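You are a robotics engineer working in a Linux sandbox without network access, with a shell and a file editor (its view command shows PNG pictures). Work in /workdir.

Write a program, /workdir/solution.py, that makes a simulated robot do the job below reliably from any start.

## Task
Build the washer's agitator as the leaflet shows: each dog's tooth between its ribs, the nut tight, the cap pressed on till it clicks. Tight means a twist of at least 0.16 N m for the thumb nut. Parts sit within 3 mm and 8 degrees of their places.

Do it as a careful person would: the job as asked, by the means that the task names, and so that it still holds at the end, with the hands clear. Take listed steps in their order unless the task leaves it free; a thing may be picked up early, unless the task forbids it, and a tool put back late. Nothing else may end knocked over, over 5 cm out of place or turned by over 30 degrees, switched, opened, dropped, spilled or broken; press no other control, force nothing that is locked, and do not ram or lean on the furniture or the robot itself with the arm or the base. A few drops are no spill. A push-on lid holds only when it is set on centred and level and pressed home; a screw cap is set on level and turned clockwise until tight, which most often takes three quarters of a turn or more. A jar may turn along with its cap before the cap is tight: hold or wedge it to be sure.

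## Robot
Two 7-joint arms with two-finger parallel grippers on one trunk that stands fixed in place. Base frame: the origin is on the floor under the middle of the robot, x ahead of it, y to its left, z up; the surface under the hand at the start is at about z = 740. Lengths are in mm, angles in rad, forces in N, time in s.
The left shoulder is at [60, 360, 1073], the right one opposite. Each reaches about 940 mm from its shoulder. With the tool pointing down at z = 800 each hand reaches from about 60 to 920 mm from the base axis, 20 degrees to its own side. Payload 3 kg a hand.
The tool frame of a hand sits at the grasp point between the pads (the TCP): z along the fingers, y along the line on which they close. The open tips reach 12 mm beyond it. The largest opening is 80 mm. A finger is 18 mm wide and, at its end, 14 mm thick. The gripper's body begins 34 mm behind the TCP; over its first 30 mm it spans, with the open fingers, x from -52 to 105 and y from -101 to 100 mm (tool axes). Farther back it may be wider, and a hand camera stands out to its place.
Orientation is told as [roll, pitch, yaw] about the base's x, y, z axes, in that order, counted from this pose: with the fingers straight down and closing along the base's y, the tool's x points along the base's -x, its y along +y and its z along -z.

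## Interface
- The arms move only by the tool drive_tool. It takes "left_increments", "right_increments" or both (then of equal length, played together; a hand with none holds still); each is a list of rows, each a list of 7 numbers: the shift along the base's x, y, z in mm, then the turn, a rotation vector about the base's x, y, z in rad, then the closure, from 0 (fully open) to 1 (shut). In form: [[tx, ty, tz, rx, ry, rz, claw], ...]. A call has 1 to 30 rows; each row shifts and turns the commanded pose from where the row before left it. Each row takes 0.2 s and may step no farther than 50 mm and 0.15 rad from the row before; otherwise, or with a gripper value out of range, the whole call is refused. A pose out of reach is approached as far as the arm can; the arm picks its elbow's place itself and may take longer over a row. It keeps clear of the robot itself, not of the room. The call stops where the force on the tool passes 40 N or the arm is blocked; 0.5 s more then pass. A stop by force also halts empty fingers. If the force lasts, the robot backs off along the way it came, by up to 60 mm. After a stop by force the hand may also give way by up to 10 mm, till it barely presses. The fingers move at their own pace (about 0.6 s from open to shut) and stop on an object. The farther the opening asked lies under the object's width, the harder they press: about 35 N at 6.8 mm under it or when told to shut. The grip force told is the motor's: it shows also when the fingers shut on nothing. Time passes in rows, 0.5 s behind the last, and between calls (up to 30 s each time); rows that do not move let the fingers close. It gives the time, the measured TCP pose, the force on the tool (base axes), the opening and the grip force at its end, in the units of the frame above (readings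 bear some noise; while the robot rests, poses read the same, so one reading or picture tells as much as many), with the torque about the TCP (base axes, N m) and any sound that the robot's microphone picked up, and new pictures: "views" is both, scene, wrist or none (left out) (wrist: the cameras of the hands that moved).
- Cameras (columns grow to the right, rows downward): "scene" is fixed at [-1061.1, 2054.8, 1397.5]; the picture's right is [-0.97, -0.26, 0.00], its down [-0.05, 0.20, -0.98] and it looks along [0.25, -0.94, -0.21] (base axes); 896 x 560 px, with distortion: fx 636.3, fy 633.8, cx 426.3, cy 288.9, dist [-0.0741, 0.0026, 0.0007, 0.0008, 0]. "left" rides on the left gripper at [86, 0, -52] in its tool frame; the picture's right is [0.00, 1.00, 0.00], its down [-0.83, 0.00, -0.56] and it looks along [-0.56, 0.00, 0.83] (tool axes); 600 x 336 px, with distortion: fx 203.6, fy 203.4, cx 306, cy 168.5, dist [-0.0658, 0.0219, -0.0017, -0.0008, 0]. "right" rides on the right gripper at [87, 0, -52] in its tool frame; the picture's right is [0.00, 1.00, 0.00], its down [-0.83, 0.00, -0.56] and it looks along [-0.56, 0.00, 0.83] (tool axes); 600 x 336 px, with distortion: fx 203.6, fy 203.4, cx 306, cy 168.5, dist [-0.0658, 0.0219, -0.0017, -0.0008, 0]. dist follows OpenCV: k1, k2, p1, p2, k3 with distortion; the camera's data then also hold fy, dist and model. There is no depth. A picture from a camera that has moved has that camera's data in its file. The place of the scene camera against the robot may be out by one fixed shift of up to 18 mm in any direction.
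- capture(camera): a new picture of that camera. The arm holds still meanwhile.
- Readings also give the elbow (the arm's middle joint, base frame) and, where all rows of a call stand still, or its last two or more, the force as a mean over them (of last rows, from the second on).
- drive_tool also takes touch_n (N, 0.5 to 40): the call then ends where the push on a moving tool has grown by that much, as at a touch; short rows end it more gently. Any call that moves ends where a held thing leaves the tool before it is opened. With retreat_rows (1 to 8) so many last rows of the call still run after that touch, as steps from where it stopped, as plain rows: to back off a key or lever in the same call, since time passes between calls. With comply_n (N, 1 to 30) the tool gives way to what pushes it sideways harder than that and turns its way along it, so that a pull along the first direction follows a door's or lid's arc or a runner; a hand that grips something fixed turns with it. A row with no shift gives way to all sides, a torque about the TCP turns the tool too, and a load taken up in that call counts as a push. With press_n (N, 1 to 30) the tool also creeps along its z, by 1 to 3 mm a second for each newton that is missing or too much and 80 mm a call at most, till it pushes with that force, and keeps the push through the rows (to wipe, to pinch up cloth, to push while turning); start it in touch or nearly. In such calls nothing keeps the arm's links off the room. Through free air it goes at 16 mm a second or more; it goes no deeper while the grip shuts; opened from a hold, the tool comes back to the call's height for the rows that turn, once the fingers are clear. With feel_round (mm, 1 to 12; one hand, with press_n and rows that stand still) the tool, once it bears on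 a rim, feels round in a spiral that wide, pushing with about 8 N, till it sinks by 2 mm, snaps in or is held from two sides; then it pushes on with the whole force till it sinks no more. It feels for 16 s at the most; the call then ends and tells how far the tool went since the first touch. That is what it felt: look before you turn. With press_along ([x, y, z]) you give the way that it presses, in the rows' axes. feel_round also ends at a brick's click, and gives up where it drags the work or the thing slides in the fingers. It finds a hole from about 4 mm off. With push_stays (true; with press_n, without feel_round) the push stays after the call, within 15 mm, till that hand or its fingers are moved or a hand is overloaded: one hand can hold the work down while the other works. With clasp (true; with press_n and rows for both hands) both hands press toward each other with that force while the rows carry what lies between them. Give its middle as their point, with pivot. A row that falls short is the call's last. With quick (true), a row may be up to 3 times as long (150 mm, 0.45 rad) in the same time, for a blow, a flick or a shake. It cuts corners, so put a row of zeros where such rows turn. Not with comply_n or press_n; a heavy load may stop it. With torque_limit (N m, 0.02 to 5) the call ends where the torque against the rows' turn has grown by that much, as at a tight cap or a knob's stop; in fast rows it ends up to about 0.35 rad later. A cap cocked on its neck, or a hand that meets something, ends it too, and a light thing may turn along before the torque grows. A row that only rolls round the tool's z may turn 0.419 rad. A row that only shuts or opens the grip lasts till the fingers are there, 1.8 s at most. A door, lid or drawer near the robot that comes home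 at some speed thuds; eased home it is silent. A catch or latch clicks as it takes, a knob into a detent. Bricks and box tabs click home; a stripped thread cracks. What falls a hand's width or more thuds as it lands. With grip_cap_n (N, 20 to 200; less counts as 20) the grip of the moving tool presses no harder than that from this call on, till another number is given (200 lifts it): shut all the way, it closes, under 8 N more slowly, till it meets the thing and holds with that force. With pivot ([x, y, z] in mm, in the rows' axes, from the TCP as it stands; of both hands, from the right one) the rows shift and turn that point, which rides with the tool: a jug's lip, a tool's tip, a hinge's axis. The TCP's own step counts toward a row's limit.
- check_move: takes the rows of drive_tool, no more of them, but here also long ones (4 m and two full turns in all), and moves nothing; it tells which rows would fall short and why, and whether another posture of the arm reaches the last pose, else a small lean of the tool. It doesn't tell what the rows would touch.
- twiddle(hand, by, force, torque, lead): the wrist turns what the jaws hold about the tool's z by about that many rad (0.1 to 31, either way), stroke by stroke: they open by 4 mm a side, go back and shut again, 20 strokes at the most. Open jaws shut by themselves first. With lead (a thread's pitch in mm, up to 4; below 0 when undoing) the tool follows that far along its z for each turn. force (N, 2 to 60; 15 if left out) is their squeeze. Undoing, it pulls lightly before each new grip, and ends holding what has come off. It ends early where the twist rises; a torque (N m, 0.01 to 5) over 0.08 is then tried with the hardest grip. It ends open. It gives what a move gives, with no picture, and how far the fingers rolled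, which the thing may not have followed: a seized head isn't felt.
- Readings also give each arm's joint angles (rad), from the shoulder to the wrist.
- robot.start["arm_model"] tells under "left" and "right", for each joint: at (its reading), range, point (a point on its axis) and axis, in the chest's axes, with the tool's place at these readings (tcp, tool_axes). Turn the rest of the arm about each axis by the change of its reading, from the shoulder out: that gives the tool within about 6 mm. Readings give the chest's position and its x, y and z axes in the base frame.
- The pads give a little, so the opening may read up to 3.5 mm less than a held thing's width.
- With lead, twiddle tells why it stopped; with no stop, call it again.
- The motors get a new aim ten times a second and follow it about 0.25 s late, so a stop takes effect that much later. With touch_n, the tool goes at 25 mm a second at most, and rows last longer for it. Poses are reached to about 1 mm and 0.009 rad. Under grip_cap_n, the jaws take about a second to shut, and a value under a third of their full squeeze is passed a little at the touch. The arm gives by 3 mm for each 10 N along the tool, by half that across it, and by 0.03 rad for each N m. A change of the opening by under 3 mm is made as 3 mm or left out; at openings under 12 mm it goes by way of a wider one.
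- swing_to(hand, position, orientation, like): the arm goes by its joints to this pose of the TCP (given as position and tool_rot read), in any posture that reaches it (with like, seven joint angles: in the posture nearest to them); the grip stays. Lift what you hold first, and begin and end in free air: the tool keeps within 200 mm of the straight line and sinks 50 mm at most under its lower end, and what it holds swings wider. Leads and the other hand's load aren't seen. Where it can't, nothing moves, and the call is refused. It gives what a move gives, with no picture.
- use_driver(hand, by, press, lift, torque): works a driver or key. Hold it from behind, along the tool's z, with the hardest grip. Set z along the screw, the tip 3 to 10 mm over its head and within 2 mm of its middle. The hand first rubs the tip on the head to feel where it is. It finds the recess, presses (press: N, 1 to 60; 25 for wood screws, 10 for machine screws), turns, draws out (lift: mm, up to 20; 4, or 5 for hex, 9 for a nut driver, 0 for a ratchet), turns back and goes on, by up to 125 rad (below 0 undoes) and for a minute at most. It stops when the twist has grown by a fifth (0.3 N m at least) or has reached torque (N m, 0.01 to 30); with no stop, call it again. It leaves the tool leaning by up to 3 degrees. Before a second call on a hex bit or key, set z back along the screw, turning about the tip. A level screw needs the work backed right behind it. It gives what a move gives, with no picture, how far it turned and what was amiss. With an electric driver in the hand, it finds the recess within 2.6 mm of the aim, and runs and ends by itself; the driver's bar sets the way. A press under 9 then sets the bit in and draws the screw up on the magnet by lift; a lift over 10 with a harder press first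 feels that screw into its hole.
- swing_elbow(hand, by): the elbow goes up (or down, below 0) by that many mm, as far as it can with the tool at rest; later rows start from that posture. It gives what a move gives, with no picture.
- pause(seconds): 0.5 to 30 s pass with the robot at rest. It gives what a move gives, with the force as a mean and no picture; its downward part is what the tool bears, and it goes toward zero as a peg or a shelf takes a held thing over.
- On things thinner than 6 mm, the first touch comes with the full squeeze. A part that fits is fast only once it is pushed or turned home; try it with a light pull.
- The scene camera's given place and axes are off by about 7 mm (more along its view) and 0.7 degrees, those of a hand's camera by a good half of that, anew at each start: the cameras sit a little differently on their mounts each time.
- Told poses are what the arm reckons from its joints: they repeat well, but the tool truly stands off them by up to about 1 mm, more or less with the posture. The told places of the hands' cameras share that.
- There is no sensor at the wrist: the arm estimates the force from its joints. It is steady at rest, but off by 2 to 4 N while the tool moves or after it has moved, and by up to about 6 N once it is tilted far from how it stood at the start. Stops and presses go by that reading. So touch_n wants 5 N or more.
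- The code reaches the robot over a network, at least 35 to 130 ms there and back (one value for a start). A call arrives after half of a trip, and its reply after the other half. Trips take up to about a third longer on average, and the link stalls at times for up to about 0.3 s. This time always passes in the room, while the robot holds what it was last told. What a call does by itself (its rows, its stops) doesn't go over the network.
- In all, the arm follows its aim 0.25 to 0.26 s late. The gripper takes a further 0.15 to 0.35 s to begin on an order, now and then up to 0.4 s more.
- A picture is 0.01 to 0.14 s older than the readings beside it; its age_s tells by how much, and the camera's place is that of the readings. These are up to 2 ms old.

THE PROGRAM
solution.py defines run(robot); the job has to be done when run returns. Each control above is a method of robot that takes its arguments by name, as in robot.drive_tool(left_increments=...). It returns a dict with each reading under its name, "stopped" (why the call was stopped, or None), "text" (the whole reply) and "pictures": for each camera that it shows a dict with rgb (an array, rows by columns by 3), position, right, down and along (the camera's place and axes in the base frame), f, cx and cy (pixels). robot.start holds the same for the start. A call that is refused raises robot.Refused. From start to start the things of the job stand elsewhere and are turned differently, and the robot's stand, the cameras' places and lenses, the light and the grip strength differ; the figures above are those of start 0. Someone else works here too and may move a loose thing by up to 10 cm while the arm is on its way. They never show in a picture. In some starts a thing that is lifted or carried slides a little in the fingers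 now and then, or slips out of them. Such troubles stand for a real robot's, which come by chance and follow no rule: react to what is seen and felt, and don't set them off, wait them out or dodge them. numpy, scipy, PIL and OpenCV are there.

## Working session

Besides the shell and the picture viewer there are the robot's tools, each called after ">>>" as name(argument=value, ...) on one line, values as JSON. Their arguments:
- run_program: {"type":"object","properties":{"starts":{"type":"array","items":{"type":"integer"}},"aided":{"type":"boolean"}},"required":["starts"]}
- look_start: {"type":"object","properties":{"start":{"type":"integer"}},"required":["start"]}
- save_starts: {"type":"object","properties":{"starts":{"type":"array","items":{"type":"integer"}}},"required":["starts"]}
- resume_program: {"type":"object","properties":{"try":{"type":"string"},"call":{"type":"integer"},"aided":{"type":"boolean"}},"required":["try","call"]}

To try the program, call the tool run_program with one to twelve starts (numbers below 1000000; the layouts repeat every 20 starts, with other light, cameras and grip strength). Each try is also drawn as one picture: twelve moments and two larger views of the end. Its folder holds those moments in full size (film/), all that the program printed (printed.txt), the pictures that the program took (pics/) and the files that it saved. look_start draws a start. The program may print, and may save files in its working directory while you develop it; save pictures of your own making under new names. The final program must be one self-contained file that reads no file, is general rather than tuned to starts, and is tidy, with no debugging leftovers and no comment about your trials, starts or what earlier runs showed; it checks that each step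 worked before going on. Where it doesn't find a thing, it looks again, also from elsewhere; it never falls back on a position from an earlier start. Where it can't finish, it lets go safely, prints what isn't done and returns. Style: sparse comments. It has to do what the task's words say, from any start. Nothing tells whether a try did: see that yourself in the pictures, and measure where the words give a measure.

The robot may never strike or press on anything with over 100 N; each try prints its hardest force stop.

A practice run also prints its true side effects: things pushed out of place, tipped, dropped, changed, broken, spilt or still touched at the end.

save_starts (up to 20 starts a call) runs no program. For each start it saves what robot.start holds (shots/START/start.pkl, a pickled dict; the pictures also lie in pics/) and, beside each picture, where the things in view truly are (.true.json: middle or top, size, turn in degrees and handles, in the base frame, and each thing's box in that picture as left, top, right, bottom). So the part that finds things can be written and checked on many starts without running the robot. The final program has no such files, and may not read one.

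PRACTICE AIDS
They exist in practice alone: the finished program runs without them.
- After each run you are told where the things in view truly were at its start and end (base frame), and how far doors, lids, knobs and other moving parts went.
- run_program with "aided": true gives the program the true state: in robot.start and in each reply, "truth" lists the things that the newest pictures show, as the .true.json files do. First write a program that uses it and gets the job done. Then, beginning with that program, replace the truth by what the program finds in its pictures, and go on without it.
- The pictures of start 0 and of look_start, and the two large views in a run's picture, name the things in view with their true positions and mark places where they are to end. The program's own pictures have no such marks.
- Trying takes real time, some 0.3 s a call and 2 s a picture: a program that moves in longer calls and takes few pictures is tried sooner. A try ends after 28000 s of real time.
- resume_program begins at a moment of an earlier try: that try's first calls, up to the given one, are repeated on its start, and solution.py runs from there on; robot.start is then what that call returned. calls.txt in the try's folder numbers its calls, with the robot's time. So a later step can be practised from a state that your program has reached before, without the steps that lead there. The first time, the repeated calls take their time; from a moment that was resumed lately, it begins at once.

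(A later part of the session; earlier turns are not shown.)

```bash
cd /workdir/dev; cat p_kin.py p_shape.py
```

```text
"""Builds the washer's agitator: thrust ring, cam, four dogs, auger, bearing, thumb nut and cap.

Lengths are in mm and angles in rad. A pose is a pair (point, axes). A station is a pose of the
tool given as (x, y, z, azimuth, tilt): the hand leans by the tilt towards the azimuth.
"""
import collections
import contextlib
import functools
import itertools
import math
import re
from dataclasses import dataclass

import cv2
import numpy as np
from scipy.spatial import ConvexHull
from scipy.spatial.transform import Rotation

rad = math.radians
TABLE = 740.0
HOVER = TABLE + 222
STUD_TOP = TABLE + 203
UP = np.array([0.0, 0.0, 1.0])
DOWNWARD = np.diag([-1.0, 1.0, -1.0])
QUARTER = math.pi / 2
STILL = np.zeros(6)
TILTS = (rad(-25), rad(48))
LEANS = np.radians(np.arange(-72, 57, 4))
ELBOW_ROOM = {1: 700, -1: 585}


class Upset(Exception):
    """A step did not go as planned. The clue is where to look for its part."""

    def __init__(self, what, clue=None):
        super().__init__(what)
        self.clue = clue


class NoWay(Upset):
    """An arm cannot get to where it is needed."""


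class GiveUp(Exception):
    """The job cannot go on."""


# ---------------------------------------------------------------- geometry

def turn(v):
    return Rotation.from_rotvec(v).as_matrix()


def turn_of(R):
    return Rotation.from_matrix(R).as_rotvec()


def spin(a):
    return turn(np.multiply.outer(a, UP))


def heading(a):
    return np.array([math.cos(a), math.sin(a), 0.0])


def wrap(a, period=2 * math.pi):
    return (a + period / 2) % period - period / 2


def pose_of(station):
    return station[..., :3], spin(station[..., 3]) @ turn(np.multiply.outer(station[..., 4], [0, 1.0, 0])) @ DOWNWARD


def placed(points, stations):
    """Where points of the tool are at each of the stations."""
    p, R = pose_of(stations)
    return p[:, None] + points @ R.transpose(0, 2, 1)


def raised(station, by):
    return station + [0, 0, by, 0, 0]


def no_lower(station, height):
    return raised(station, max(height - station[2], 0))


def between(stations, reach, angle):
    """Stations at most so far apart along the straight legs of one route, or of a batch of routes."""
    steps = []
    for k in range(stations.shape[-2] - 1):
        a, d = stations[..., k, :], stations[..., k + 1, :] - stations[..., k, :]
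        n = max(np.linalg.norm(d[..., :3], axis=-1).max() / reach, np.linalg.norm(d[..., 3:], axis=-1).max() / angle)
        steps += [a + d * (i + 1) / math.ceil(n) for i in range(math.ceil(n))]
    return steps


class Chain:
    """An arm's kinematics, on batches of joint angles."""

    def __init__(self, model, chest):
        self.at = np.array(model["at"])
        self.low, self.high = np.array(model["range"]).T
        self.points = np.array(model["point"]) + chest
        self.axes = np.array(model["axis"])
        self.axes /= np.linalg.norm(self.axes, axis=1, keepdims=True)
        self.tcp = np.array(model["tcp"]) + chest
        self.tool = Rotation.from_matrix(np.array(model["tool_axes"]).T).as_matrix()
        self.side = int(np.sign(self.points[0, 1]))

    def forward(self, q):
        """The tool's pose, each joint's point, and how each joint moves the tool."""
        R, t = np.tile(np.eye(3), (len(q), 1, 1)), np.zeros((len(q), 3))
        points, axes = [], []
        for i in range(7):
            p, a = R @ self.points[i] + t, R @ self.axes[i]
            Q = turn(a * (q[:, i:i + 1] - self.at[i]))
            R, t = Q @ R, (Q @ (t - p)[..., None])[..., 0] + p
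            points.append(p)
            axes.append(a)
        tcp, points, axes = R @ self.tcp + t, np.stack(points, 1), np.stack(axes, 1)
        return tcp, R @ self.tool, points, np.concatenate([np.cross(axes, tcp[:, None] - points) / 300, axes], 2)

    def inverse(self, q, p, R, rounds, weights=1.0):
        """Least joint motion towards a pose, as the arm does it, and whether that gets there."""
        for _ in range(rounds):
            at, now, _, J = self.forward(q)
            miss = np.c_[(p - at) / 300, turn_of(R @ now.transpose(0, 2, 1))]
            J = J * np.reshape(weights, (-1, 1))
            step = (J @ np.linalg.solve(J.transpose(0, 2, 1) @ J + 1e-4 * np.eye(6), miss[..., None]))[..., 0]
            q = np.clip(q + step / np.maximum(1, abs(step).max(1, keepdims=True) / 0.4), self.low, self.high)
        return q, abs(miss).max(1) < 0.01

    def postures(self, stations):
        """Several postures for each of the stations, and the number of the station that each belongs to."""
        seeds = np.array([[-0.7 * q3, 0.3, q3, 2.0, 0.0, 1.1, q7] for q3 in np.arange(-1.5, 1.6, 0.5) for q7 in (-2.9, -0.8, 1.3)])
        owner = np.repeat(np.arange(len(stations)), len(seeds))
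        p, R = pose_of(stations[owner])
        q = np.tile(seeds, (len(stations), 1))
        q[:, 0] -= self.side * np.arctan2(p[:, 1] - self.points[0, 1], p[:, 0] - self.points[0, 0])
        q, _ = self.inverse(q, p, R, 20, np.array([1, 1, 0.05, 1, 1, 1, 1]))
        q, reached = self.inverse(q, p, R, 5)
        reached &= abs(q[:, [0, 2]]).max(1) < 1.9
        distinct = np.unique(np.c_[owner, np.round(q[:, [2, 6]] * 2)][reached], axis=0, return_index=True)[1]
        return q[reached][distinct], owner[reached][distinct]

    def ease(self, q, room):
        """How far postures keep from joint limits, singular stretches, the trunk and the room (rad, or alike)."""
        p, R, points, J = self.forward(q)
        elbow, wrist = points[:, 3], points[:, 5]
        links = np.stack([p - 150 * R[..., 2], p - 220 * R[..., 2], wrist, (3 * wrist + elbow) / 4, (wrist + elbow) / 2], 1)
        out = self.side * elbow[:, 1]
        return np.min([np.minimum(q - self.low, self.high - q + [0, 0, 0, 0.15, 0, 0, 0]).min(1),
                       0.1 + np.linalg.svd(J, compute_uv=False)[:, -1], q[:, 3] - 0.45,
                       (elbow[:, 2] - 1080) / 250, (out - 100) / 200, (ELBOW_ROOM[self.side] - out) / 150,
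                       (room.distance(links).min(1) - 60) / 80], axis=0)

    def follow(self, q, routes, room):
        """The least ease of postures that are driven along their routes."""
        least = np.full(len(q), np.inf)
        for step in between(routes, 60, 0.3):
            q, reached = self.inverse(q, *pose_of(step), 4)
            least = np.minimum(least, np.where(reached, self.ease(q, room), -1))
        return least


# ---------------------------------------------------------------- shapes

def lathe(*profile, at=(0.0, 0.0)):
    """Corners of a round solid with a convex profile of (radius, height) pairs."""
    sides = 4 * math.ceil(2 * math.sqrt(max(r for r, _ in profile)))
    a = np.arange(sides) * 2 * math.pi / sides
    return np.vstack([np.c_[at[0] + r * np.cos(a), at[1] + r * np.sin(a), np.full(sides, z)] for r, z in profile])


def rod(radius, foot, top, at=(0.0, 0.0)):
    return lathe((radius, foot), (radius, top), at=at)


def bore(radius, *heights):
    return [lathe((radius, z)) for z in heights]


def box(low, high):
    return np.array(list(itertools.product(*zip(low, high))), float)


def plate(profile, half):
    """Corners of a solid with a profile of (x, z) pairs, so far to either side of y = 0."""
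    return np.array([(x, y, z) for x, z in profile for y in (-half, half)], float)


def fourfold(*solids):
    """Copies of the solids on the four diagonals."""
    return [solid @ spin((k + 0.5) * QUARTER).T for k in range(4) for solid in solids]


class Shape:
    """A union of convex solids, each given by its corners. Plain ones show no edges; mouths are rims of holes."""

    def __init__(self, solids, plain=(), mouths=()):
        self.solids = [*solids, *plain]
        self.low, self.high = np.vstack(self.solids).min(0), np.vstack(self.solids).max(0)
        self.planes = [np.unique(ConvexHull(corners).equations.round(5), axis=0) for corners in self.solids]
        edges = [[a, b, *[UP if a[2] > 1 else -UP] * 2] for mouth in mouths for a, b in zip(mouth, np.roll(mouth, 1, axis=0))]
        for corners in solids:
            hull = ConvexHull(corners)
            for i, k in np.argwhere(hull.neighbors > np.arange(len(hull.neighbors))[:, None]):
                faces = hull.equations[[i, hull.neighbors[i, k]], :3]
                if faces[0] @ faces[1] < 0.99999:
                    edges.append([*corners[np.delete(hull.simplices[i], k)], *faces])
        a, b, one, other = np.array(edges).transpose(1, 0, 2)
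        count = np.ceil(np.linalg.norm(b - a, axis=1) / (1.5 + np.linalg.norm(self.high - self.low) / 60)).astype(int)
        of = np.repeat(np.arange(len(count)), count)
        self.spans = ((b - a) / count[:, None])[of]
        self.points = a[of] + self.spans * np.concatenate([np.arange(n) + 0.5 for n in count])[:, None]
        self.faces = np.stack([one, other])[:, of]
        bend = (one * other).sum(1)[of]
        self.sharp = (bend < 0.7) | (bend == 1)
        self.middle, self.size = (self.low + self.high) / 2, (self.high - self.low)[:2].min()
        self.reach = np.linalg.norm(self.high - self.middle)
        self.order = np.lexsort([np.arctan2(*(self.points - self.middle).T[:2]), self.points[:, 2].round()])

    def skin(self, scale, count=40):
        """Points along the sharp edges, drawn in or out from the middle."""
        lengths = np.cumsum((np.linalg.norm(self.spans, axis=1) * self.sharp)[self.order])
        picked = self.order[np.searchsorted(lengths, (np.arange(count) + 0.5) / count * lengths[-1])]
        return self.middle + (self.points[picked] - self.middle) * scale

    def distance(self, points):
        outside = np.linalg.norm(points - np.clip(points, self.low, self.high), axis=-1)
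        near = outside < 100
        close = np.c_[points[near], np.ones(near.sum())].astype(np.float32)
        outside[near] = np.min([(planes.astype(np.float32) @ close.T).max(0) for planes in self.planes], axis=0)
        return outside

    def hides(self, points, eye, margin):
        """Which of the points lie behind or in the solids, as seen from the eye."""
        hidden = np.zeros(len(points), bool)
        for planes in self.planes:
            here = points @ planes[:, :3].T + planes[:, 3] - margin
            slope = planes[:, :3] @ eye + planes[:, 3] - margin - here + 1e-9
            cross = -here / slope
            hidden |= np.where(slope < 0, cross, 0).max(1).clip(0) < np.where(slope > 0, cross, 1).min(1).clip(None, 1)
        return hidden

    def outline(self, eye):
        """Points of the edges that show from the eye, and the piece of edge that each stands for."""
        front = ((eye - self.points) * self.faces).sum(2) > 0
        shown = np.flatnonzero((front[0] != front[1]) | (front[0] & self.sharp))
        shown = shown[~self.hides(self.points[shown], eye, -0.2)]
        return self.points[shown], self.spans[shown]


@dataclass(eq=False)
class Kind:
    """A kind of thing. Its colour is given as ranges of warmth, greenness and brightness beside the table's wood.
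    Its body is the one solid that stands for it where only colour counts; it looks wider than that by its bulk.
    At least the share `edged` of its outline shows as edges."""
    name: str
    shape: Shape
    colour: tuple
    yaws: tuple = (0.0,)
    count: int = 1
    bulk: float = 1.0
    body: Shape = None
    reversible: bool = False
    edged: float = 0.55

    def __post_init__(self):
        self.body = self.body or Shape(self.shape.solids[:1])


PALE = ((-0.5, -0.16), (-0.03, 0.06), (-0.9, 1))
QUARTER_TURN = np.arange(12) * QUARTER / 12
TRAY_FLOOR = 4.0
TRAY = Kind("tray", Shape([np.vstack([rod(14, 0, 10, (x, y)) for x in (-141, 141) for y in (-111, 111)])]),
            ((-1.05, -0.56), (0, 0.15), (-3, 1)), np.arange(16) * math.pi / 16, 2)
TRAY_RIM = Shape([box((-155, 118, 0), (155, 125, 12)) * [1, side, 1] for side in (-1, 1)]
                 + [box((148, -125, 0), (155, 125, 12)) * [side, 1, 1] for side in (-1, 1)])
LEAFLET = Kind("leaflet", Shape([plate([(0, 3), (3, 1), (154, 265), (151, 267)], 211)], [plate([(10, 0), (193, 0), (154, 260)], 190)]),
               PALE, np.arange(-5, 6) * 0.12)
BASE = Kind("base", Shape([lathe((100, 0), (100, 3.6), (72, 15)), rod(47.8, 20, 75), rod(40.5, 75, 78.8), box((-8, -8, 70), (8, 8, 100)),
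                           lathe((7.45, 90), (7.45, 187.3), (6.45, 188.3)), lathe((3.75, 180), (3.75, 202.2), (2.95, 203)),
                           *fourfold(plate([(40, 4), (97, 4), (95.1, 23.9), (60, 63.6), (47, 68.7), (40, 68.7)], 2.4))],
                          [lathe((72, 15), (50, 31))]), PALE, QUARTER_TURN)
RING = Kind("thrust ring", Shape([rod(24, 0.8, 8.8)], mouths=bore(11.9, 0.8, 8.8)), ((-0.58, -0.2), (-0.06, 0.08), (-3, -0.7)), reversible=True, edged=0.45)
CAM = Kind("cam", Shape([rod(41, 0, 5.9), rod(15, 3, 17.8),
                         *fourfold(rod(3, 3, 16.8, (30, 0)), box((23.1, 11, 3), (25, 16.4, 9.5)), box((35, 11, 3), (36.9, 16.4, 9.5)))],
                        mouths=[box((-8.3, -8.3, 17.8), (8.3, 8.3, 17.8))[[0, 2, 6, 4]]]), ((-0.22, 0.35), (0.016, 0.08), (-1.6, 1)), QUARTER_TURN)
TOOTH = np.vstack([plate([(x, 0.5), (x, 17.5)], half) for x, half in ((-2, 5.66), (0, 5.9), (17, 2.8), (18.5, 1.3))])
DOG = Kind("dog", Shape([TOOTH, lathe((5.9, 0), (6.5, 0.6), (6.5, 17.4), (5.9, 18))], mouths=bore(4.3, 0, 18)),
           ((0.25, 2), (-0.8, -0.06), (-3, 1)), np.arange(12) * math.pi / 6, 4, body=Shape([np.vstack([TOOTH, rod(6.5, 0.5, 17.5)])]), reversible=True)
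AUGER = Kind("auger", Shape([lathe((48.1, 0), (48.1, 47.8), (23, 70.8)), rod(23, 50, 97.7), rod(25.1, 97.7, 105),
                             lathe((25, 95.2), (27, 97.7), (25, 100.2))], [rod(63, 8, 38)], bore(7.8, 105) + bore(45.5, 0)), PALE, bulk=1.3)
BEARING = Kind("bearing", Shape([rod(16, 0.7, 7.9)], mouths=bore(8.2, 0.7, 7.9)), ((-0.3, 1.2), (0.05, 0.3), (-3, 1)), reversible=True)
NUT = Kind("thumb nut", Shape([rod(15.45, 0.7, 14.9)], mouths=bore(4.25, 0.7, 14.9)), ((-0.58, -0.2), (-0.06, 0.08), (-3, -0.2)), reversible=True)
CAP = Kind("cap", Shape([lathe((28.65, 0), (28.65, 37.9), (27.6, 40), (13, 45.2), (0, 46))], mouths=bore(25.6, 0)), ((-2, -0.55), (0.22, 0.8), (-3, 1)))
LARGE = (TRAY, BASE, LEAFLET)
LOOSE = (BASE, AUGER, CAM, CAP, RING, NUT, BEARING, DOG)


class Thing:
    """A thing at a pose; its origin is the middle of its underside. Its riders move along with it."""

    def __init__(self, kind, p, R):
        self.kind, self.shape, self.p, self.R = kind, kind.shape, np.array(p, float), R
        self.riders = []

    @property
    def yaw(self):
        return math.atan2(self.R[1, 0], self.R[0, 0])

    @property
    def parts(self):
        return [self] + [part for rider in self.riders for part in rider.parts]

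    @property
    def corners(self):
        return self.world(np.vstack(self.shape.solids))

    def local(self, points):
        return (points - self.p) @ self.R

    def world(self, points):
        return points @ self.R.T + self.p

    def apart(self, other):
        return np.linalg.norm(self.world(self.shape.middle) - other.world(other.shape.middle))

    def put(self, p, R):
        origin, change = self.p, R @ self.R.T
        for part in self.parts:
            part.p, part.R = p + change @ (part.p - origin), turn(turn_of(change @ part.R))
        return self

    def copy(self):
        twin = Thing(self.kind, self.p, self.R)
        twin.riders = [rider.copy() for rider in self.riders]
        return twin

    def relative(self, p, R):
        """This thing in the frame of a pose."""
        return Thing(self.kind, (self.p - p) @ R, R.T @ self.R)
```

```bash
cd /workdir/dev; cat p_shot.py p_room.py
```

```text
# ---------------------------------------------------------------- seeing

def sample(image, pixels):
    return cv2.remap(image, pixels.astype(np.float32), None, cv2.INTER_CUBIC, borderMode=cv2.BORDER_REPLICATE)


def finger_boxes(gap):
    """Boxes around the fingers, in the tool's frame."""
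    half = [((-9, 0, -5), (9, 14.5, 11)), ((-9, 0, -13), (9, 20.5, -5)), ((-9, 9, -36), (9, 27, -13))]
    return [(box(*corners) + [0, gap / 2, 0]) * [1, side, 1] for corners in half for side in (-1, 1)]


class Camera:
    """What is learnt about a hand's camera: its shift and turn on the mount, and how it renders the table's wood."""

    def __init__(self):
        self.mount = np.zeros(6)
        self.doubt = 7.0
        self.wood = None


class Shot:
    """A picture from a hand's camera."""

    def __init__(self, picture, camera, tool, gap):
        self.picture, self.camera, self.tool = picture, camera, tool
        axes = np.c_[picture["right"], picture["down"], picture["along"]]
        self.told = np.array(picture["position"]), turn(turn_of(axes))
        self.fingers = Shape(finger_boxes(gap))
        rgb = cv2.GaussianBlur(picture["rgb"].astype(np.float32), (0, 0), 0.6)
        self.bands = rgb @ np.float32([[0.3, 0.7, -0.4], [0.3, -0.7, -0.4], [0.3, 0.0, 0.8]])
        self.tint = np.log(cv2.GaussianBlur(rgb, (0, 0), 0.6) + 8) @ np.float32([[1, -0.65, 1 / 3], [0, 1, 1 / 3], [-1, -0.35, 1 / 3]])
        if camera.wood is None:
            camera.wood = self.wood()

    def wood(self):
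        """The tint of the table, which is the warmest large surface."""
        spots = np.stack(np.meshgrid(np.arange(350, 700, 10), np.arange(-450, 450, 10), TABLE), -1).reshape(-1, 3)
        tints = sample(self.tint, self.project(spots[self.sees(spots)])[None])[0]
        return np.median(tints[abs(tints[:, 0] - np.percentile(tints[:, 0], 85)) < 0.15], axis=0)

    @property
    def pose(self):
        p, R = self.told
        return p + R @ self.camera.mount[:3], R @ turn(self.camera.mount[3:])

    def project(self, points):
        p, R = self.pose
        local = (points - p) @ R
        x, y = np.moveaxis(np.clip(local[..., :2] / np.maximum(local[..., 2:], 1), -2.2, 2.2), -1, 0)
        k1, k2, p1, p2, k3 = self.picture["dist"]
        r2 = x * x + y * y
        scale = 1 + r2 * (k1 + r2 * (k2 + r2 * k3))
        return np.stack([self.picture["f"] * (x * scale + 2 * p1 * x * y + p2 * (r2 + 2 * x * x)) + self.picture["cx"],
                         self.picture["fy"] * (y * scale + 2 * p2 * x * y + p1 * (r2 + 2 * y * y)) + self.picture["cy"]], -1)

    def sees(self, points, others=()):
        """Which of the points are in the picture and hidden neither by the fingers nor by the other things."""
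        eye, (p, R) = self.pose[0], self.tool
        pixels = self.project(points)
        seen = ((pixels > 3) & (pixels < np.array(self.tint.shape[1::-1]) - 4)).all(1)
        seen[seen] = ~self.fingers.hides((points[seen] - p) @ R, (eye - p) @ R, 0.5 + self.camera.doubt / 2)
        for other in others:
            if other.kind is not TRAY:
                seen[seen] = ~other.shape.hides(other.local(points[seen]), other.local(eye), 0.6)
        return seen

    def outline(self, thing, others=()):
        """The points of a thing's edges that show, their normals in the picture and their lengths in pixels."""
        around = {part for other in [thing, *others] for part in other.parts}
        pieces = []
        for part in thing.parts:
            points, spans = part.shape.outline(part.local(self.pose[0]))
            points, spans = part.world(points), spans @ part.R.T
            pieces.append(np.stack([points, spans])[:, self.sees(points, around - {part})])
        points, spans = np.concatenate(pieces, 1)
        along = self.project(points + spans / 2) - self.project(points - spans / 2)
        lengths = np.linalg.norm(along, axis=1) + 1e-9
        return points, along[:, ::-1] * [-1, 1] / lengths[:, None], lengths

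    def edges(self, points, normals, reach):
        """How many pixels along each normal the clearest edge lies, and how clear it is (0 to 1)."""
        if not len(points):
            return np.zeros((2, 0))
        steps = np.arange(-reach - 1, reach + 1.1, 0.5)
        lines = self.project(points)[:, None] + normals[:, None] * steps[:, None]
        profile = np.mean([sample(self.bands, lines + k * normals[:, None, ::-1] * [-1, 1]) for k in (-1, 0, 1)], axis=0)
        slope = np.linalg.norm(profile[:, 2:] - profile[:, :-2], axis=2) / np.sqrt(profile[..., :1].mean(1) + 10)
        left, middle, right = slope[:, :-2], slope[:, 1:-1], slope[:, 2:]
        merit = np.where((middle >= left) & (middle >= right), middle * np.exp(-(steps[2:-2] / reach) ** 2), 0)
        best = np.arange(len(points)), merit.argmax(1)
        offsets = steps[2:-2][best[1]] + 0.25 * ((left - right) / np.minimum(left - 2 * middle + right, -1e-6))[best].clip(-1, 1)
        return offsets, np.where(merit[best] > 0, np.clip((middle[best] - 0.15) / 0.5, 0, 1), 0)

    def match(self, thing, others=()):
        """The share of a thing's outline that lies on edges in the picture."""
        points, normals, lengths = self.outline(thing, others)
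        offsets, clarity = self.edges(points, normals, 1.5)
        return (lengths * clarity * np.exp(-offsets ** 2)).sum() / (lengths.sum() + 5)

    def cover(self, shape, p, R):
        """The pixels that a shape covers at a pose."""
        cover = np.zeros(self.tint.shape[:2], np.uint8)
        for corners in shape.solids:
            cv2.fillConvexPoly(cover, cv2.convexHull((16 * self.project(corners @ R.T + p)).astype(np.int32)), 1, shift=4)
        return cover.view(bool)

    def likeness(self, kind):
        """A picture that is 1 where the colour is the kind's, 0 where it is not, and 0.5 over the fingers and the margin."""
        low, high = np.array(kind.colour).T + self.camera.wood
        like = ((self.tint > low) & (self.tint < high)).all(2).astype(np.float32)
        like[self.cover(self.fingers, *self.tool)] = like[[0, -1]] = like[:, [0, -1]] = 0.5
        return like

    def evidence(self, kind, things):
        """A picture that is above 0 where the kind's colour shows and none of the things accounts for it."""
        like = self.likeness(kind) - 0.5
        evidence = like.copy()
        for part in (part for thing in things if thing.kind is not TRAY for part in thing.parts):
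            cover = self.cover(part.shape, part.p, part.R)
            alike = part.kind is LEAFLET or like[cover].sum() > -0.1 * cover.sum()
            evidence[cover] = 0 if alike else np.maximum(evidence[cover], -0.1)
        return evidence

    def read(self, image, points):
        u, v = np.moveaxis(self.project(points).round().astype(int), -1, 0)
        return image[v.clip(0, image.shape[0] - 1), u.clip(0, image.shape[1] - 1)]

    def in_view(self, thing, others):
        """Which of the points on a thing's rims can be seen."""
        return self.sees(thing.world(thing.kind.body.skin(1)), {part for other in others for part in other.parts} - set(thing.parts))

    def shows(self, thing, others=(), leniency=0.0):
        """Whether the thing is there by its edges and colour; None where too little of it is in view."""
        kind, seen = thing.kind, self.in_view(thing, others)
        if seen.mean() < 0.3:
            return None
        coloured = self.read(self.likeness(kind), thing.world(kind.body.skin(0.8))[seen]).mean()
        return bool(self.match(thing, others) > kind.edged - leniency and coloured > 0.4)


def fit(shots, things, leeway, reaches, others=(), axes=np.eye(3), calibrate=False):
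    """Moves the things, within their leeway along and about the axes, till their edges lie on those in the shots."""
    camera = shots[0].camera
    spread = np.r_[np.resize(leeway, 6 * len(things)), np.repeat([6, 0.008], 3) * calibrate] + 1e-7
    total = np.r_[np.zeros(6 * len(things)), camera.mount * calibrate]
    for reach in reaches:
        slopes, offsets, weights = [], [], []
        for shot, (k, thing) in itertools.product(shots, enumerate(things)):
            points, normals, lengths = shot.outline(thing, [*things, *others])
            offset, clarity = shot.edges(points, normals, reach)
            moved = shot.project(points[:, None] + 0.01 * np.eye(3)) - shot.project(points)[:, None]
            pull = (moved * normals[:, None]).sum(2) / 0.01
            eye, R = shot.pose
            slope = np.zeros((len(points), len(total)))
            slope[:, 6 * k:6 * k + 6] = np.c_[pull @ axes, np.cross(points - thing.p, pull) @ axes]
            slope[:, -6:] = -np.c_[pull @ R, np.cross(points - eye, pull) @ R]
            slopes.append(slope * spread)
            offsets.append(offset)
            weights.append(clarity * lengths)
        J, offsets, weights = np.vstack(slopes), np.concatenate(offsets), np.concatenate(weights)
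        step, scale = np.zeros(len(total)), max(0.4, reach / 5)
        for wider in (4, 2, 1, 1, 1):
            w = weights / (1 + ((offsets - J @ step) / (scale * wider)) ** 2) ** 2 / (2 * scale) ** 2
            step = np.linalg.solve(J.T @ (J * w[:, None]) + np.eye(len(total)), J.T @ (w * offsets) - total / spread)
        total += step * spread
        for thing, move in zip(things, (step * spread).reshape(-1, 6)):
            thing.put(thing.p + axes @ move[:3], turn(axes @ move[3:]) @ thing.R)
        if calibrate:
            camera.mount = total[-6:].copy()


def calibrate(shots, base, trays):
    """Finds how the camera sits on its mount from shots of the base and trays; tells whether all shots agree."""
    leeway = [20, 20, 1, 0, 0, 0.3]
    fit(shots, [base, *trays], leeway, (12, 10, 8, 6, 4), calibrate=True)
    base.put(base.p, max(spin(base.yaw + wrap(QUARTER_TURN, QUARTER)),
                         key=lambda R: sum(shot.match(base.copy().put(base.p, R)) for shot in shots)))
    for thing in (base, *trays):
        thing.put(np.r_[thing.p[:2], TABLE], thing.R)
    fit(shots, [base, *trays], leeway, (4, 3, 2, 2, 1.5, 1.5), calibrate=True)
    return min(shot.match(base) for shot in shots) > 0.5


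# ---------------------------------------------------------------- the things on the table

class Room:
    """The things on the table, as they were last seen."""

    def __init__(self, things=()):
        self.things = list(things)

    def without(self, *things):
        return Room(t for t in self.things if t not in things)

    def all(self, kind):
        return [t for t in self.things if t.kind is kind]

    def missing(self, kind):
        return kind.count - sum(part.kind is kind for thing in self.things for part in thing.parts)

    def over_tray(self, spots, margin=0):
        over = np.zeros(spots.shape[:-1], bool)
        for tray in self.all(TRAY):
            over |= (abs(tray.local(spots)) < tray.shape.high + margin)[..., :2].all(-1)
        return over

    def floor(self, spots, kind=None):
        """The height of what a part, or a thing of the given kind, would stand on at each of the spots."""
        return TABLE + TRAY_FLOOR * self.over_tray(spots) * (kind not in LARGE)

    def upright(self, thing):
        return thing.put(np.r_[thing.p[:2], self.floor(thing.p, thing.kind)], spin(thing.yaw))

    def stand(self, shot, thing, reaches):
        """Fits a thing that stands upright; tells whether the shot shows it there."""
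        fit([shot], [self.upright(thing)], [20, 20, shot.camera.doubt, 0, 0, 0.4 * (len(thing.kind.yaws) > 1)], reaches, self.things)
        return shot.shows(thing, self.things)

    def confirm(self, shot, thing):
        """Whether a known thing is still about where it was (None: out of view); if so its pose is renewed."""
        twin = thing.copy()
        seen = self.without(thing).stand(shot, twin, (5, 3, 2, 1.5, 1.5))
        if seen:
            thing.put(twin.p, twin.R)
        return seen

    def search(self, shot, model):
        """The things like the model that the shot shows where nothing is known to be, the clearest first."""
        kind, shape = model.kind, model.kind.body
        like, step = shot.likeness(kind), min(shape.size / 6, 15)
        ahead = np.arange(650, 1050, step) if kind is LEAFLET else np.arange(260, 900, step)
        spots = np.stack(np.meshgrid(ahead, np.arange(-620, 620, step), 0.0), -1).reshape(-1, 3)
        spots[:, 2] = self.floor(spots, kind) + shape.middle[2]
        if kind not in LARGE:
            spots = spots[self.over_tray(spots, 90)]
        if kind is not LEAFLET:
            spots = spots[shot.read(like, spots[:, None] + shape.skin(0.7, 6) - shape.middle).mean(1) > 0.55]
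            spots = spots[shot.sees(spots, [part for thing in self.things for part in thing.parts])]
        inner, outer = (np.vstack([shape.skin(s * kind.bulk, 29) for s in scales]) - shape.middle for scales in ((0.7, 0.9), (1.12, 1.3)))
        scores = np.array([shot.read(like, spots[:, None] + inner @ R.T).mean(1) - 0.7 * shot.read(like, spots[:, None] + outer @ R.T).mean(1)
                           for R in spin(np.array(kind.yaws))])
        found = []
        for _ in range(4 + kind.count):
            if not (scores > 0.25).any():
                break
            near = np.linalg.norm(spots - spots[scores.max(0).argmax()], axis=1) < shape.size * 0.7
            tries = []
            for yaw, score in zip(kind.yaws, scores[:, near]):
                if score.max() > scores.max() - 0.25:
                    tries.append(model.copy().put(spots[near][score.argmax()] - spin(yaw) @ shape.middle, spin(yaw)))
                    self.stand(shot, tries[-1], (8, 5, 3) if shape.size > 50 else (5, 3, 2))
            scores[:, near] = 0
            best = max(tries, key=lambda thing: shot.match(thing, self.things))
            if self.stand(shot, best, (3, 2, 1.5, 1.5)) and (kind is LEAFLET or shot.in_view(best, self.things).mean() > 0.6):
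                found.append(best)
        found.sort(key=lambda thing: -shot.match(thing, self.things))
        return [t for k, t in enumerate(found) if all(t.apart(other) > 0.9 * shape.size for other in self.all(kind) + found[:k])]

    def update(self, shot, kinds):
        """Looks for things of these kinds, known or not, and gives those that the shot shows."""
        shown = []
        for kind in kinds:
            seen = {thing: self.confirm(shot, thing) for thing in self.all(kind)}
            shown += [thing for thing in seen if seen[thing]]
            gone = [thing for thing in seen if seen[thing] is False]
            if not gone and not self.missing(kind):
                continue
            model = gone[0] if gone else Thing(kind, np.zeros(3), np.eye(3))
            for new in self.without(*gone).search(shot, model)[:self.missing(kind) + len(gone)]:
                old = min(gone, key=new.apart, default=None)
                if self.missing(kind) and not (old and old.apart(new) < kind.body.size):
                    self.things.append(new)
                    shown.append(new)
                else:
                    gone.remove(old)
                    shown.append(old.put(new.p, spin(old.yaw + wrap(new.yaw - old.yaw, QUARTER) if kind is BASE else new.yaw)))
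        return [self.upright(thing) for thing in shown]

    def hints(self, shots, kind, around, reach):
        """Where round a point the shots show patches of the kind's colour and size, the strongest first."""
        size = kind.shape.reach
        step = max(size / 8, reach / 60)
        across = np.arange(-reach, reach, step)
        heights = np.arange(max(TABLE + 4, around[2] - reach), min(STUD_TOP + 30, around[2] + reach), step)
        spots = np.stack(np.meshgrid(around[0] + across, around[1] + across, heights), -1).reshape(-1, 3)
        scores = np.zeros(len(spots))
        for shot in shots:
            like = np.float32(shot.evidence(kind, self.things) > 0)
            blur = size * shot.picture["f"] / np.linalg.norm(shot.pose[0] - around) / 3
            scores += shot.read(cv2.GaussianBlur(like, (0, 0), blur) - cv2.GaussianBlur(like, (0, 0), 2.5 * blur), spots).clip(0) / len(shots)
        likely = (scores > 0.17) & (abs(spots[:, :2] - [550, 0]) < [230, 570]).all(1)
        spots, scores = spots[likely], scores[likely]
        gap = self.distance(spots)
        scores *= (gap > -0.4 * size) & (np.minimum(gap, spots[:, 2] - TABLE) < 0.8 * size)
        hints = []
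        while len(hints) < 3 and scores.any():
            hints.append(spots[scores.argmax()])
            scores[np.linalg.norm(spots - hints[-1], axis=1) < 15 + size] = 0
        return hints

    def locate(self, shots, kind, spot):
        """The part that the shots show at about a spot, in whatever pose it lies, or None."""
        shape, evidence = kind.shape, [shot.evidence(kind, self.things) for shot in shots]
        area = sum(shot.cover(shape, spot, np.eye(3)).sum() for shot in shots) + 1

        def filled(part):
            return sum(seen[shot.cover(shape, part.p, part.R)].sum() for shot, seen in zip(shots, evidence)) / area

        def merit(part):
            edges = sum(shot.outline(part, self.things)[2].sum() * (shot.match(part, self.things) - 0.4) for shot in shots)
            return edges / math.sqrt(30 * area * len(shots)) + filled(part) / 2 - max(TABLE - part.corners[:, 2].min(), 0) / 30

        leans = [turn(rad(lean) * heading(rad(a))) for lean in range(0, 91 if kind.reversible else 181, 30)
                 for a in range(0, 360, 30 if lean % 180 else 360)]
        tries = [Thing(kind, spot - R @ kind.body.middle, R) for lean in leans for R in lean @ spin(np.array(kind.yaws[::3 if kind is CAM else 1]))]
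        for step, keep in ((0.25, 64), (0.2, 64), (0.15, 64), (0.1, 48), (0.06, 36), (0.04, 24)):
            shifts = step * shape.reach * np.vstack([np.zeros(3), np.eye(3), -np.eye(3)])
            tries = [max((Thing(kind, part.p + shift, part.R) for shift in shifts), key=filled) for part in sorted(tries, key=filled)[-keep:]]
        for reaches, keep in (((shape.reach / 6 + 2, shape.reach / 10 + 2, 3, 2), 8), ((4, 3, 2, 2, 1.5, 1.5), 1)):
            for part in tries:
                fit(shots, [part], np.repeat([20, 0.5], 3), reaches, self.things)
            tries = sorted(tries, key=merit)[-keep:]
        shown = [shot.shows(tries[0], self.things, 0.08) for shot in shots]
        return tries[0] if shown.count(True) >= 2 + shown.count(False) else None

    def place_leaflet(self, shots):
        known = self.all(LEAFLET)
        self.things = self.without(*known).things
        model = Thing(LEAFLET, np.zeros(3), np.eye(3))
        found = known + [leaflet for shot in shots for leaflet in self.search(shot, model)[:1]]
        for leaflet in found:
            fit(shots, [leaflet], [20, 20, 1, 0, 0, 0.1], (8, 5, 3, 2), self.things)
        self.things += sorted(found, key=lambda leaflet: sum(shot.match(leaflet, self.things) for shot in shots))[-1:]

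    def distance(self, points):
        least = np.full(points.shape[:-1], 500.0)
        for part in (part for thing in self.things for part in thing.parts):
            least = np.minimum(least, (TRAY_RIM if part.kind is TRAY else part.shape).distance(part.local(points)))
        return least

    def clearance(self, routes, points):
        """The least distance that points of the tool keep from everything, along each of the routes."""
        least = np.full(len(routes), 500.0)
        for step in [routes[:, 0]] + between(routes, 30, 0.3):
            least = np.minimum(least, self.distance(placed(points, step)).min(1))
        return least
```

```bash
cd /workdir/dev; cat p_hand.py; cat d_wrap.py d_drop.py d_slide.py
```

```text
# ---------------------------------------------------------------- moving

@functools.lru_cache
def hand_points(gap, spacing=(20, 15, 45)):
    """Points on the hand where it may meet something, in the tool's frame."""
    body = [box((-20, -101, -75), (20, 101, -34)), box((-52, -16, -82), (-27, 16, -46)), box((73, -13, -85), (108, 13, -52))]
    points = [(30, 0, -91), (45, 0, -85), (60, 0, -78), *rod(42, -140, -100)[::2]]
    for corners in finger_boxes(gap) + body:
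        low, high = corners.min(0), corners.max(0)
        points += itertools.product(*(np.linspace(low[k], high[k], int((high[k] - low[k]) / step) + 2) for k, step in enumerate(spacing)))
    return np.array(points)


def vantage(at, distance, azimuth, tilt):
    """The station from which the hand's camera has a point in the middle of its picture."""
    R = pose_of(np.array([0, 0, 0, azimuth, tilt]))[1]
    return np.r_[at - R @ ([86.5, 0, -52] + distance * np.array([-0.56, 0, 0.83])), azimuth, tilt]


def carrying(grip, p, R):
    """The station that brings a part, gripped at this pose in the tool's frame, as near as can be to a pose."""
    tool = R @ grip.R.T
    azimuth = math.atan2(-tool[0, 1], tool[1, 1])
    station = np.array([0, 0, 0, azimuth, np.clip(math.atan2(-tool[:, 2] @ heading(azimuth), -tool[2, 2]), *TILTS)])
    station[:3] = p - pose_of(station)[1] @ grip.p
    return station


def setting(grip, gap):
    """How a gripped part is best set down: the hand's tilt, its height over the floor, and how much is left amiss."""
    ups = np.c_[np.sin(LEANS), 0 * LEANS, -np.cos(LEANS)]
    foot, lowest = (grip.corners @ ups.T).min(0), (hand_points(gap) @ ups.T).min(0) - 2
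    upright = (ups @ grip.R[:, 2]).clip(-1, 1)
    amiss = np.arccos(abs(upright) if grip.kind.reversible else upright) + (foot - lowest).clip(0) / 15 + 0.02 * abs(LEANS)
    best = amiss.argmin()
    return LEANS[best], -min(foot[best], lowest[best]), amiss[best]


class Hand:
    """One arm with its gripper and camera. Its grip is the part that it holds, in the tool's frame."""

    def __init__(self, robot, side):
        self.robot, self.side = robot, side
        self.chain = Chain(robot.start["arm_model"][side], np.array(robot.start["chest position"]))
        self.perches = np.array([(450, y, TABLE + 410) for y in ((400, 200) if side == "left" else (-330, -170))])
        self.camera = Camera()
        self.grip = None
        self.width = 0.0
        self.closure = 0.0
        self.clicks = 0
        self.aim = np.zeros(5)
        self.read(robot.start)
        self.aim = self.station

    def read(self, reply):
        self.text, self.stopped, self.pictures = reply["text"], reply["stopped"], reply.get("pictures")
        self.p = np.array(reply[self.side + "_position"], float)
        self.R = Rotation.from_euler("xyz", reply[self.side + "_tool_rot"]).as_matrix() @ DOWNWARD
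        _, tilt, azimuth = reply[self.side + "_tool_rot"]
        self.station = np.r_[self.p, self.aim[3] + wrap(azimuth - self.aim[3]), tilt]
        self.gap = reply[self.side + "_finger_gap"]
        self.joints = np.array(reply[self.side + "_joint angles"])
        self.clicks += bool(re.search("heard:.*(snap|click)", self.text))
        if self.grip and ("left the tool" in self.text or self.gap < 0.6 * self.width):
            part, self.grip = self.held(), None
            raise Upset("the %s has slipped out of the fingers" % part.kind.name, part.p)

    def rows(self, stations, reach, angle=0.14):
        poses = [pose_of(s) for s in [self.aim] + between(np.array([self.aim, *stations]), reach, angle)]
        return [[*(p1 - p0), *turn_of(R1 @ R0.T)] for (p0, R0), (p1, R1) in zip(poses, poses[1:])] or [STILL]

    def increments(self, rows):
        return {self.side + "_increments": [[*map(float, row), self.closure] for row in rows]}

    def drive(self, rows, **options):
        """Plays the rows; tells whether they ran to their end."""
        for k in range(0, len(rows), 30):
            self.read(self.robot.drive_tool(**self.increments(rows[k:k + 30]), **options))
            if self.stopped or "out of reach" in self.text:
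                return False
        return True

    def move(self, *stations, step=45):
        """Goes through free air by way of the stations."""
        rows = self.rows(stations, step) + [STILL]
        self.aim = np.array(stations[-1])
        if not self.drive(rows):
            self.aim = self.station
            raise (Upset if self.stopped else NoWay)("the %s hand did not get through: %s" % (self.side, self.stopped or "out of reach"))

    def jaws(self, gap):
        """Opens or shuts the fingers and waits for them."""
        self.grip, self.closure = None, 1 - min(gap, 80) / 80
        self.drive([STILL])

    def settle(self, station, step=45):
        """Goes to a station and takes out the error that the arm is left with."""
        station = np.r_[station[:3], self.aim[3] + wrap(station[3] - self.aim[3]), station[4]]
        self.move(station, step=step)
        for _ in range(3):
            p, R = pose_of(station)
            shift, twist = p - self.p, turn_of(R @ self.R.T)
            if np.linalg.norm(shift[:2]) < 0.4 and np.linalg.norm(twist) < 0.01:
                break
            self.drive([np.r_[shift.clip(-5, 5), twist.clip(-0.05, 0.05)] * 0.8, STILL])

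    def lower(self, z, force, step=4):
        """Goes straight down to a height or to a touch."""
        goal = raised(self.aim, z - self.aim[2])
        rows = self.rows([goal], step)
        self.aim = goal
        if not self.drive(rows, touch_n=force):
            self.aim = raised(goal, self.p[2] - z) if "row's line" in self.text else self.station

    def press(self, force, **options):
        self.drive([STILL] * 8, press_n=force, press_along=[0, 0, -1], **options)
        self.aim = self.station

    @property
    def safe_height(self):
        """The height from which on the fingers and what they hold pass over the assembly."""
        return HOVER + max(22, self.p[2] - self.held().corners[:, 2].min() if self.grip else 0)

    def rise(self):
        if self.aim[2] < self.safe_height - 5:
            with contextlib.suppress(NoWay):
                self.move(no_lower(self.aim, self.safe_height), step=25)

    def twiddle(self, angle, lead, torque):
        """Screws on what the fingers hold, and leaves them open; tells whether the twist rose to the torque."""
        self.grip = None
        self.read(self.robot.twiddle(hand=self.side, by=angle, lead=lead, torque=torque))
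        self.aim, self.closure = self.station, 1 - min(self.gap, 80) / 80
        return "rose to the torque" in (self.stopped or "")

    def look(self):
        self.drive([STILL], views="wrist")
        return Shot(self.pictures[self.side], self.camera, (self.p, self.R), self.gap)

    def held(self):
        return self.grip.copy().put(self.p + self.R @ self.grip.p, self.R @ self.grip.R)

    def hold(self, part):
        self.grip, self.width = part.relative(self.p, self.R), self.gap

    def way(self, routes, room, costs):
        """The best way up, across and down into one of the routes: its merit, the route's number and all stations."""
        ways, owner = [], []
        for (k, route), whole in itertools.product(enumerate(routes), (-1, 0, 1)):
            swivel = wrap(route[0, 3] - self.aim[3]) + whole * 2 * math.pi
            route = route + [0, 0, 0, self.aim[3] + swivel - route[0, 3], 0]
            top = max(self.aim[2], route[0, 2])
            for least in {top, min(top, self.safe_height), TABLE + 340} if abs(swivel) < 5.5 else ():
                ways.append([no_lower(self.aim, least), no_lower(route[0], least), *route])
                owner.append(k)
        ways, points = np.array(ways), hand_points(80 * (1 - self.closure))
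        if self.grip:
            points = np.vstack([points, self.grip.corners[::5]])
        ease = self.chain.follow(np.tile(self.joints, (len(ways), 1)), np.insert(ways, 0, self.aim, axis=1), room)
        ease = np.minimum(ease, room.clearance(ways[:, :3], points) / 40)
        merit = np.minimum(ease, 0.3) - costs[owner] - 0.01 * abs(ways[:, 2, 3] - self.aim[3]) - 1e-4 * (ways[:, :2, 2].mean(1) - self.aim[2])
        for k in [k for k in np.argsort(-merit) if ease[k] > 0.03][:5]:
            if "fall short" not in self.robot.check_move(**self.increments(self.rows(ways[k], 200, 0.7)[:30]))["text"]:
                return merit[k], owner[k], ways[k]
        return -np.inf, None, None

    def begin(self, routes, room, costs=0.0):
        """Picks the route that the arm follows best, in another posture if need be, and goes to its first station."""
        if not len(routes):
            raise NoWay("there is no room for the %s hand" % self.side)
        routes = np.array(routes)
        costs = np.zeros(len(routes)) + costs - np.min(costs)
        merit, number, way = self.way(routes, room, costs)
        gain = 0.25 if self.grip else 0.15
        if merit < 0.3 - gain:
            perched = np.array([[np.r_[perch, route[0, 3:]], no_lower(route[0], self.safe_height), *route]
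                                for route in routes for perch in self.perches])
            postures, owner = self.chain.postures(perched[:, 0])
            ease = np.minimum(self.chain.ease(postures, room), self.chain.follow(postures, perched[owner], room))
            promise = np.minimum(ease, 0.3) + 0.05 * ease - costs[owner // len(self.perches)]
            for k in [k for k in np.argsort(-promise) if ease[k] > 0.03][:3]:
                if promise[k] > merit + gain:
                    self.swing(perched[owner[k], 0], postures[k], room)
                    merit, number, way = self.way(routes, room, costs)
        if way is None:
            raise NoWay("the %s arm finds no way" % self.side)
        self.move(*way[:3])
        return number

    def rest(self, room, place):
        """Goes to a place high above everything, or part of the way, turned as suits the arm."""
        if np.linalg.norm(self.p - place) > 10:
            options = np.array(list(itertools.product((0, 0.5, 1), np.arange(-4, 5) * 0.5, (self.aim[4], 0.0))))
            stations = [[[*(place + short * (self.p - place) * [1, 1, 0]), self.aim[3] + a, tilt]] for short, a, tilt in options]
            way = self.way(np.array(stations), room, 0.5 * options[:, 0])[2]
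            if way is None:
                self.rise()
                way = [np.r_[place + 0.7 * (self.p - place) * [1, 1, 0], self.aim[3:]]]
            self.move(*way)

    def park(self, room):
        self.rest(room, np.array([450, self.chain.side * 430, TABLE + 560]))

    def swing(self, station, posture, room):
        self.rest(room, station[:3])
        try:
            self.read(self.robot.swing_to(hand=self.side, position=station[:3].tolist(), like=posture.tolist(),
                                          orientation=[0.0, float(station[4]), float(wrap(station[3]))]))
        except self.robot.Refused:
            return
        self.aim = self.station if self.stopped else station
        if self.stopped:
            raise Upset("the %s hand did not get through: %s" % (self.side, self.stopped))


# ---- development wrapper
import pickle, time, traceback
np.set_printoptions(precision=1, suppress=True, linewidth=200)
NOTES = open('notes.txt', 'w')
QUIET = False
LOG, NOW = [], {'truth': [], 't': 0, 'calls': 0}
_read, _look, _swing, _run = Hand.read, Hand.look, Hand.swing, run
KINDS = (TRAY, LEAFLET, *LOOSE)
KN = {k.name.split()[-1]: k for k in KINDS}
PERIOD = dict(base=QUARTER, cam=QUARTER, tray=math.pi, dog=2 * math.pi, leaflet=2 * math.pi)
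def tthing(t):
    k = t['name'].split()[-1]; yaw = rad(t['yaw']); p = np.array(t['centre'][:2] + [t['foot_top_z'][0]], float)
    if k == 'dog': yaw += QUARTER; p -= 6 * heading(yaw)
    if k == 'tray': yaw += QUARTER
    if k == 'leaflet': yaw += QUARTER; p -= 95 * heading(yaw)
    return Thing(KN[k], p, spin(yaw))
def error(t):
    k = t.kind.name.split()[-1]
    c = [tthing(a) for a in NOW['truth'] if a['name'].split()[-1] == k]
    if not c: return ''
    b = min(c, key=lambda b: np.linalg.norm(b.p - t.p))
    raw = [a for a in NOW['truth'] if a['name'].split()[-1] == k][c.index(b)]
    return 'TILT%d ' % raw['tilt'] + 'mid' + str(t.world(t.shape.middle) - raw['centre']) if raw['tilt'] else 'err' + str(np.r_[t.p - b.p, np.degrees(wrap(t.yaw - b.yaw, PERIOD[k])) if k in PERIOD else 0])
def read(self, reply):
    NOW['t'] = reply['time_s']
    if reply.get('truth'): NOW['truth'] = reply['truth']
    extra = [l for l in reply['text'].split('\n') if not l.startswith(('left_', 'right_', 'chest', 'time_s', 'head pan', 'left joints', 'right joints', 'fingers rolled', 'strokes', 'stops so far')) and "row's line" not in l and 'twist at the wrist' not in l and l]
    if extra and len(reply['text']) < 3000 and reply is not self.robot.start: note('TEXT', [l[:200] for l in extra][:3])
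    _read(self, reply)
def look(self):
    shot = _look(self)
    LOG.append(dict(self.pictures[self.side], side=self.side, tcp=self.p, R=self.R, gap=self.gap, truth=NOW['truth'], q=self.joints, t=NOW['t'],
                    mount=self.camera.mount.copy(), wood=self.camera.wood, grip=self.grip and (self.grip.kind.name, self.grip.p, self.grip.R),
                    room=[[(p.kind.name, p.p, p.R) for p in t.parts] for t in NOW['b'].room.things]))
    return shot
def swing(self, *a):
    _swing(self, *a); note('swing', self.side, 'held' if self.grip else '')
_init = Builder.__init__
def init(self, robot):
    NOW['b'] = self; _init(self, robot)
Hand.read, Hand.look, Hand.swing, Builder.__init__ = read, look, swing, init
def show(a):
    if isinstance(a, Hand): return '%s%s az%.0f g%.1f' % (a.side[0], a.p, math.degrees(a.station[3]), a.gap)
    if isinstance(a, Thing): return '%s %s' % (a.kind.name.split()[-1], error(a))
    if isinstance(a, Builder): return ' '.join('%s%s' % (t.kind.name.split()[-1][:4], t.p[:2].round()) for t in a.room.things)
    if isinstance(a, float): return '%.2f' % a
    return str(a)
def note(*a):
    print('%.0f #%d' % (NOW['t'], len(LOG) - 1), *map(show, a), file=NOTES, flush=True)
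    if a[0] in ('UPSET', 'LOST') and not (QUIET and 'slipped' in str(a[1])): print('#%d' % (len(LOG) - 1), str(a[1])[4:60], end='; ')
def run(robot):
    t = time.process_time()
    try: _run(robot)
    except Exception: print(traceback.format_exc()[-400:])
    print('cpu %.0f' % (time.process_time() - t))
    pickle.dump(LOG, open('log.pkl', 'wb'))

QUIET = True
RNG = None
_drive, _pick = Hand.drive, Builder.pick
def pick(self, hand, step, part, R):
    global RNG
    RNG = RNG or np.random.default_rng(int(abs(hand.robot.start['left_position'][0]) * 10) + SEED)
    _pick(self, hand, step, part, R)
    key = (step.kind.name, len(self.seats(step)))
    if key not in NOW:
        NOW[key] = 1
        if RNG.random() < CHANCE.get(step.kind.name.split()[-1], 0): NOW['fuse'] = int(RNG.integers(*FUSE))
def drive(self, rows, **options):
    if self.grip and NOW.get('fuse') is not None and rows[0] is not STILL and 'press_n' not in options:
        if NOW['fuse'] >= len(rows): NOW['fuse'] -= len(rows)
        else:
            k, NOW['fuse'] = NOW['fuse'], None; key = self.side + '_increments'
            if k > 26: _drive(self, rows[:k - 26], **options); rows = rows[k - 26:]; k = 26
            a = self.increments(rows[:k])[key]; self.closure = 1 - min(self.width + 5, 80) / 80
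            b = self.increments((list(rows[k:]) + [STILL] * 4)[:4])[key]; self.closure = 1.0
            r = self.robot.drive_tool(**{key: a + b}); note('DROP', self.grip.kind.name, r[self.side + '_position'])
            self.aim = self.station
            try:
                r = self.robot.drive_tool(**self.increments([STILL])); r['stopped'] = 'dropped'; r['text'] += 'left the tool'; self.read(r)
            finally: self.aim = self.station
    return _drive(self, rows, **options)
Hand.drive, Builder.pick = drive, pick
SEED, FUSE = 1, (4, 22)
CHANCE = dict(auger=1, cap=1)

_grasp = Builder.grasp
def grasp(self, hand, part, station, width):
    if part.kind in (NUT, CAP, BEARING, AUGER) and part in self.room.things:
        rng = np.random.default_rng(int(abs(hand.p[0] * 10)))
        station = station + np.r_[rng.uniform(2, 4) * rng.choice([-1, 1]) * heading(station[3]), 0, rad(rng.uniform(4, 8)) * rng.choice([-1, 1])]
        hand.settle(raised(station, 22)); _grasp(self, hand, part, station, width)
        step = next(s for s in STEPS if s.kind is part.kind); note('SLIDE', hand.grip.p - step.grip.p, math.degrees(station[4])); hand.grip = step.grip
    else: _grasp(self, hand, part, station, width)
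Builder.grasp = grasp
```

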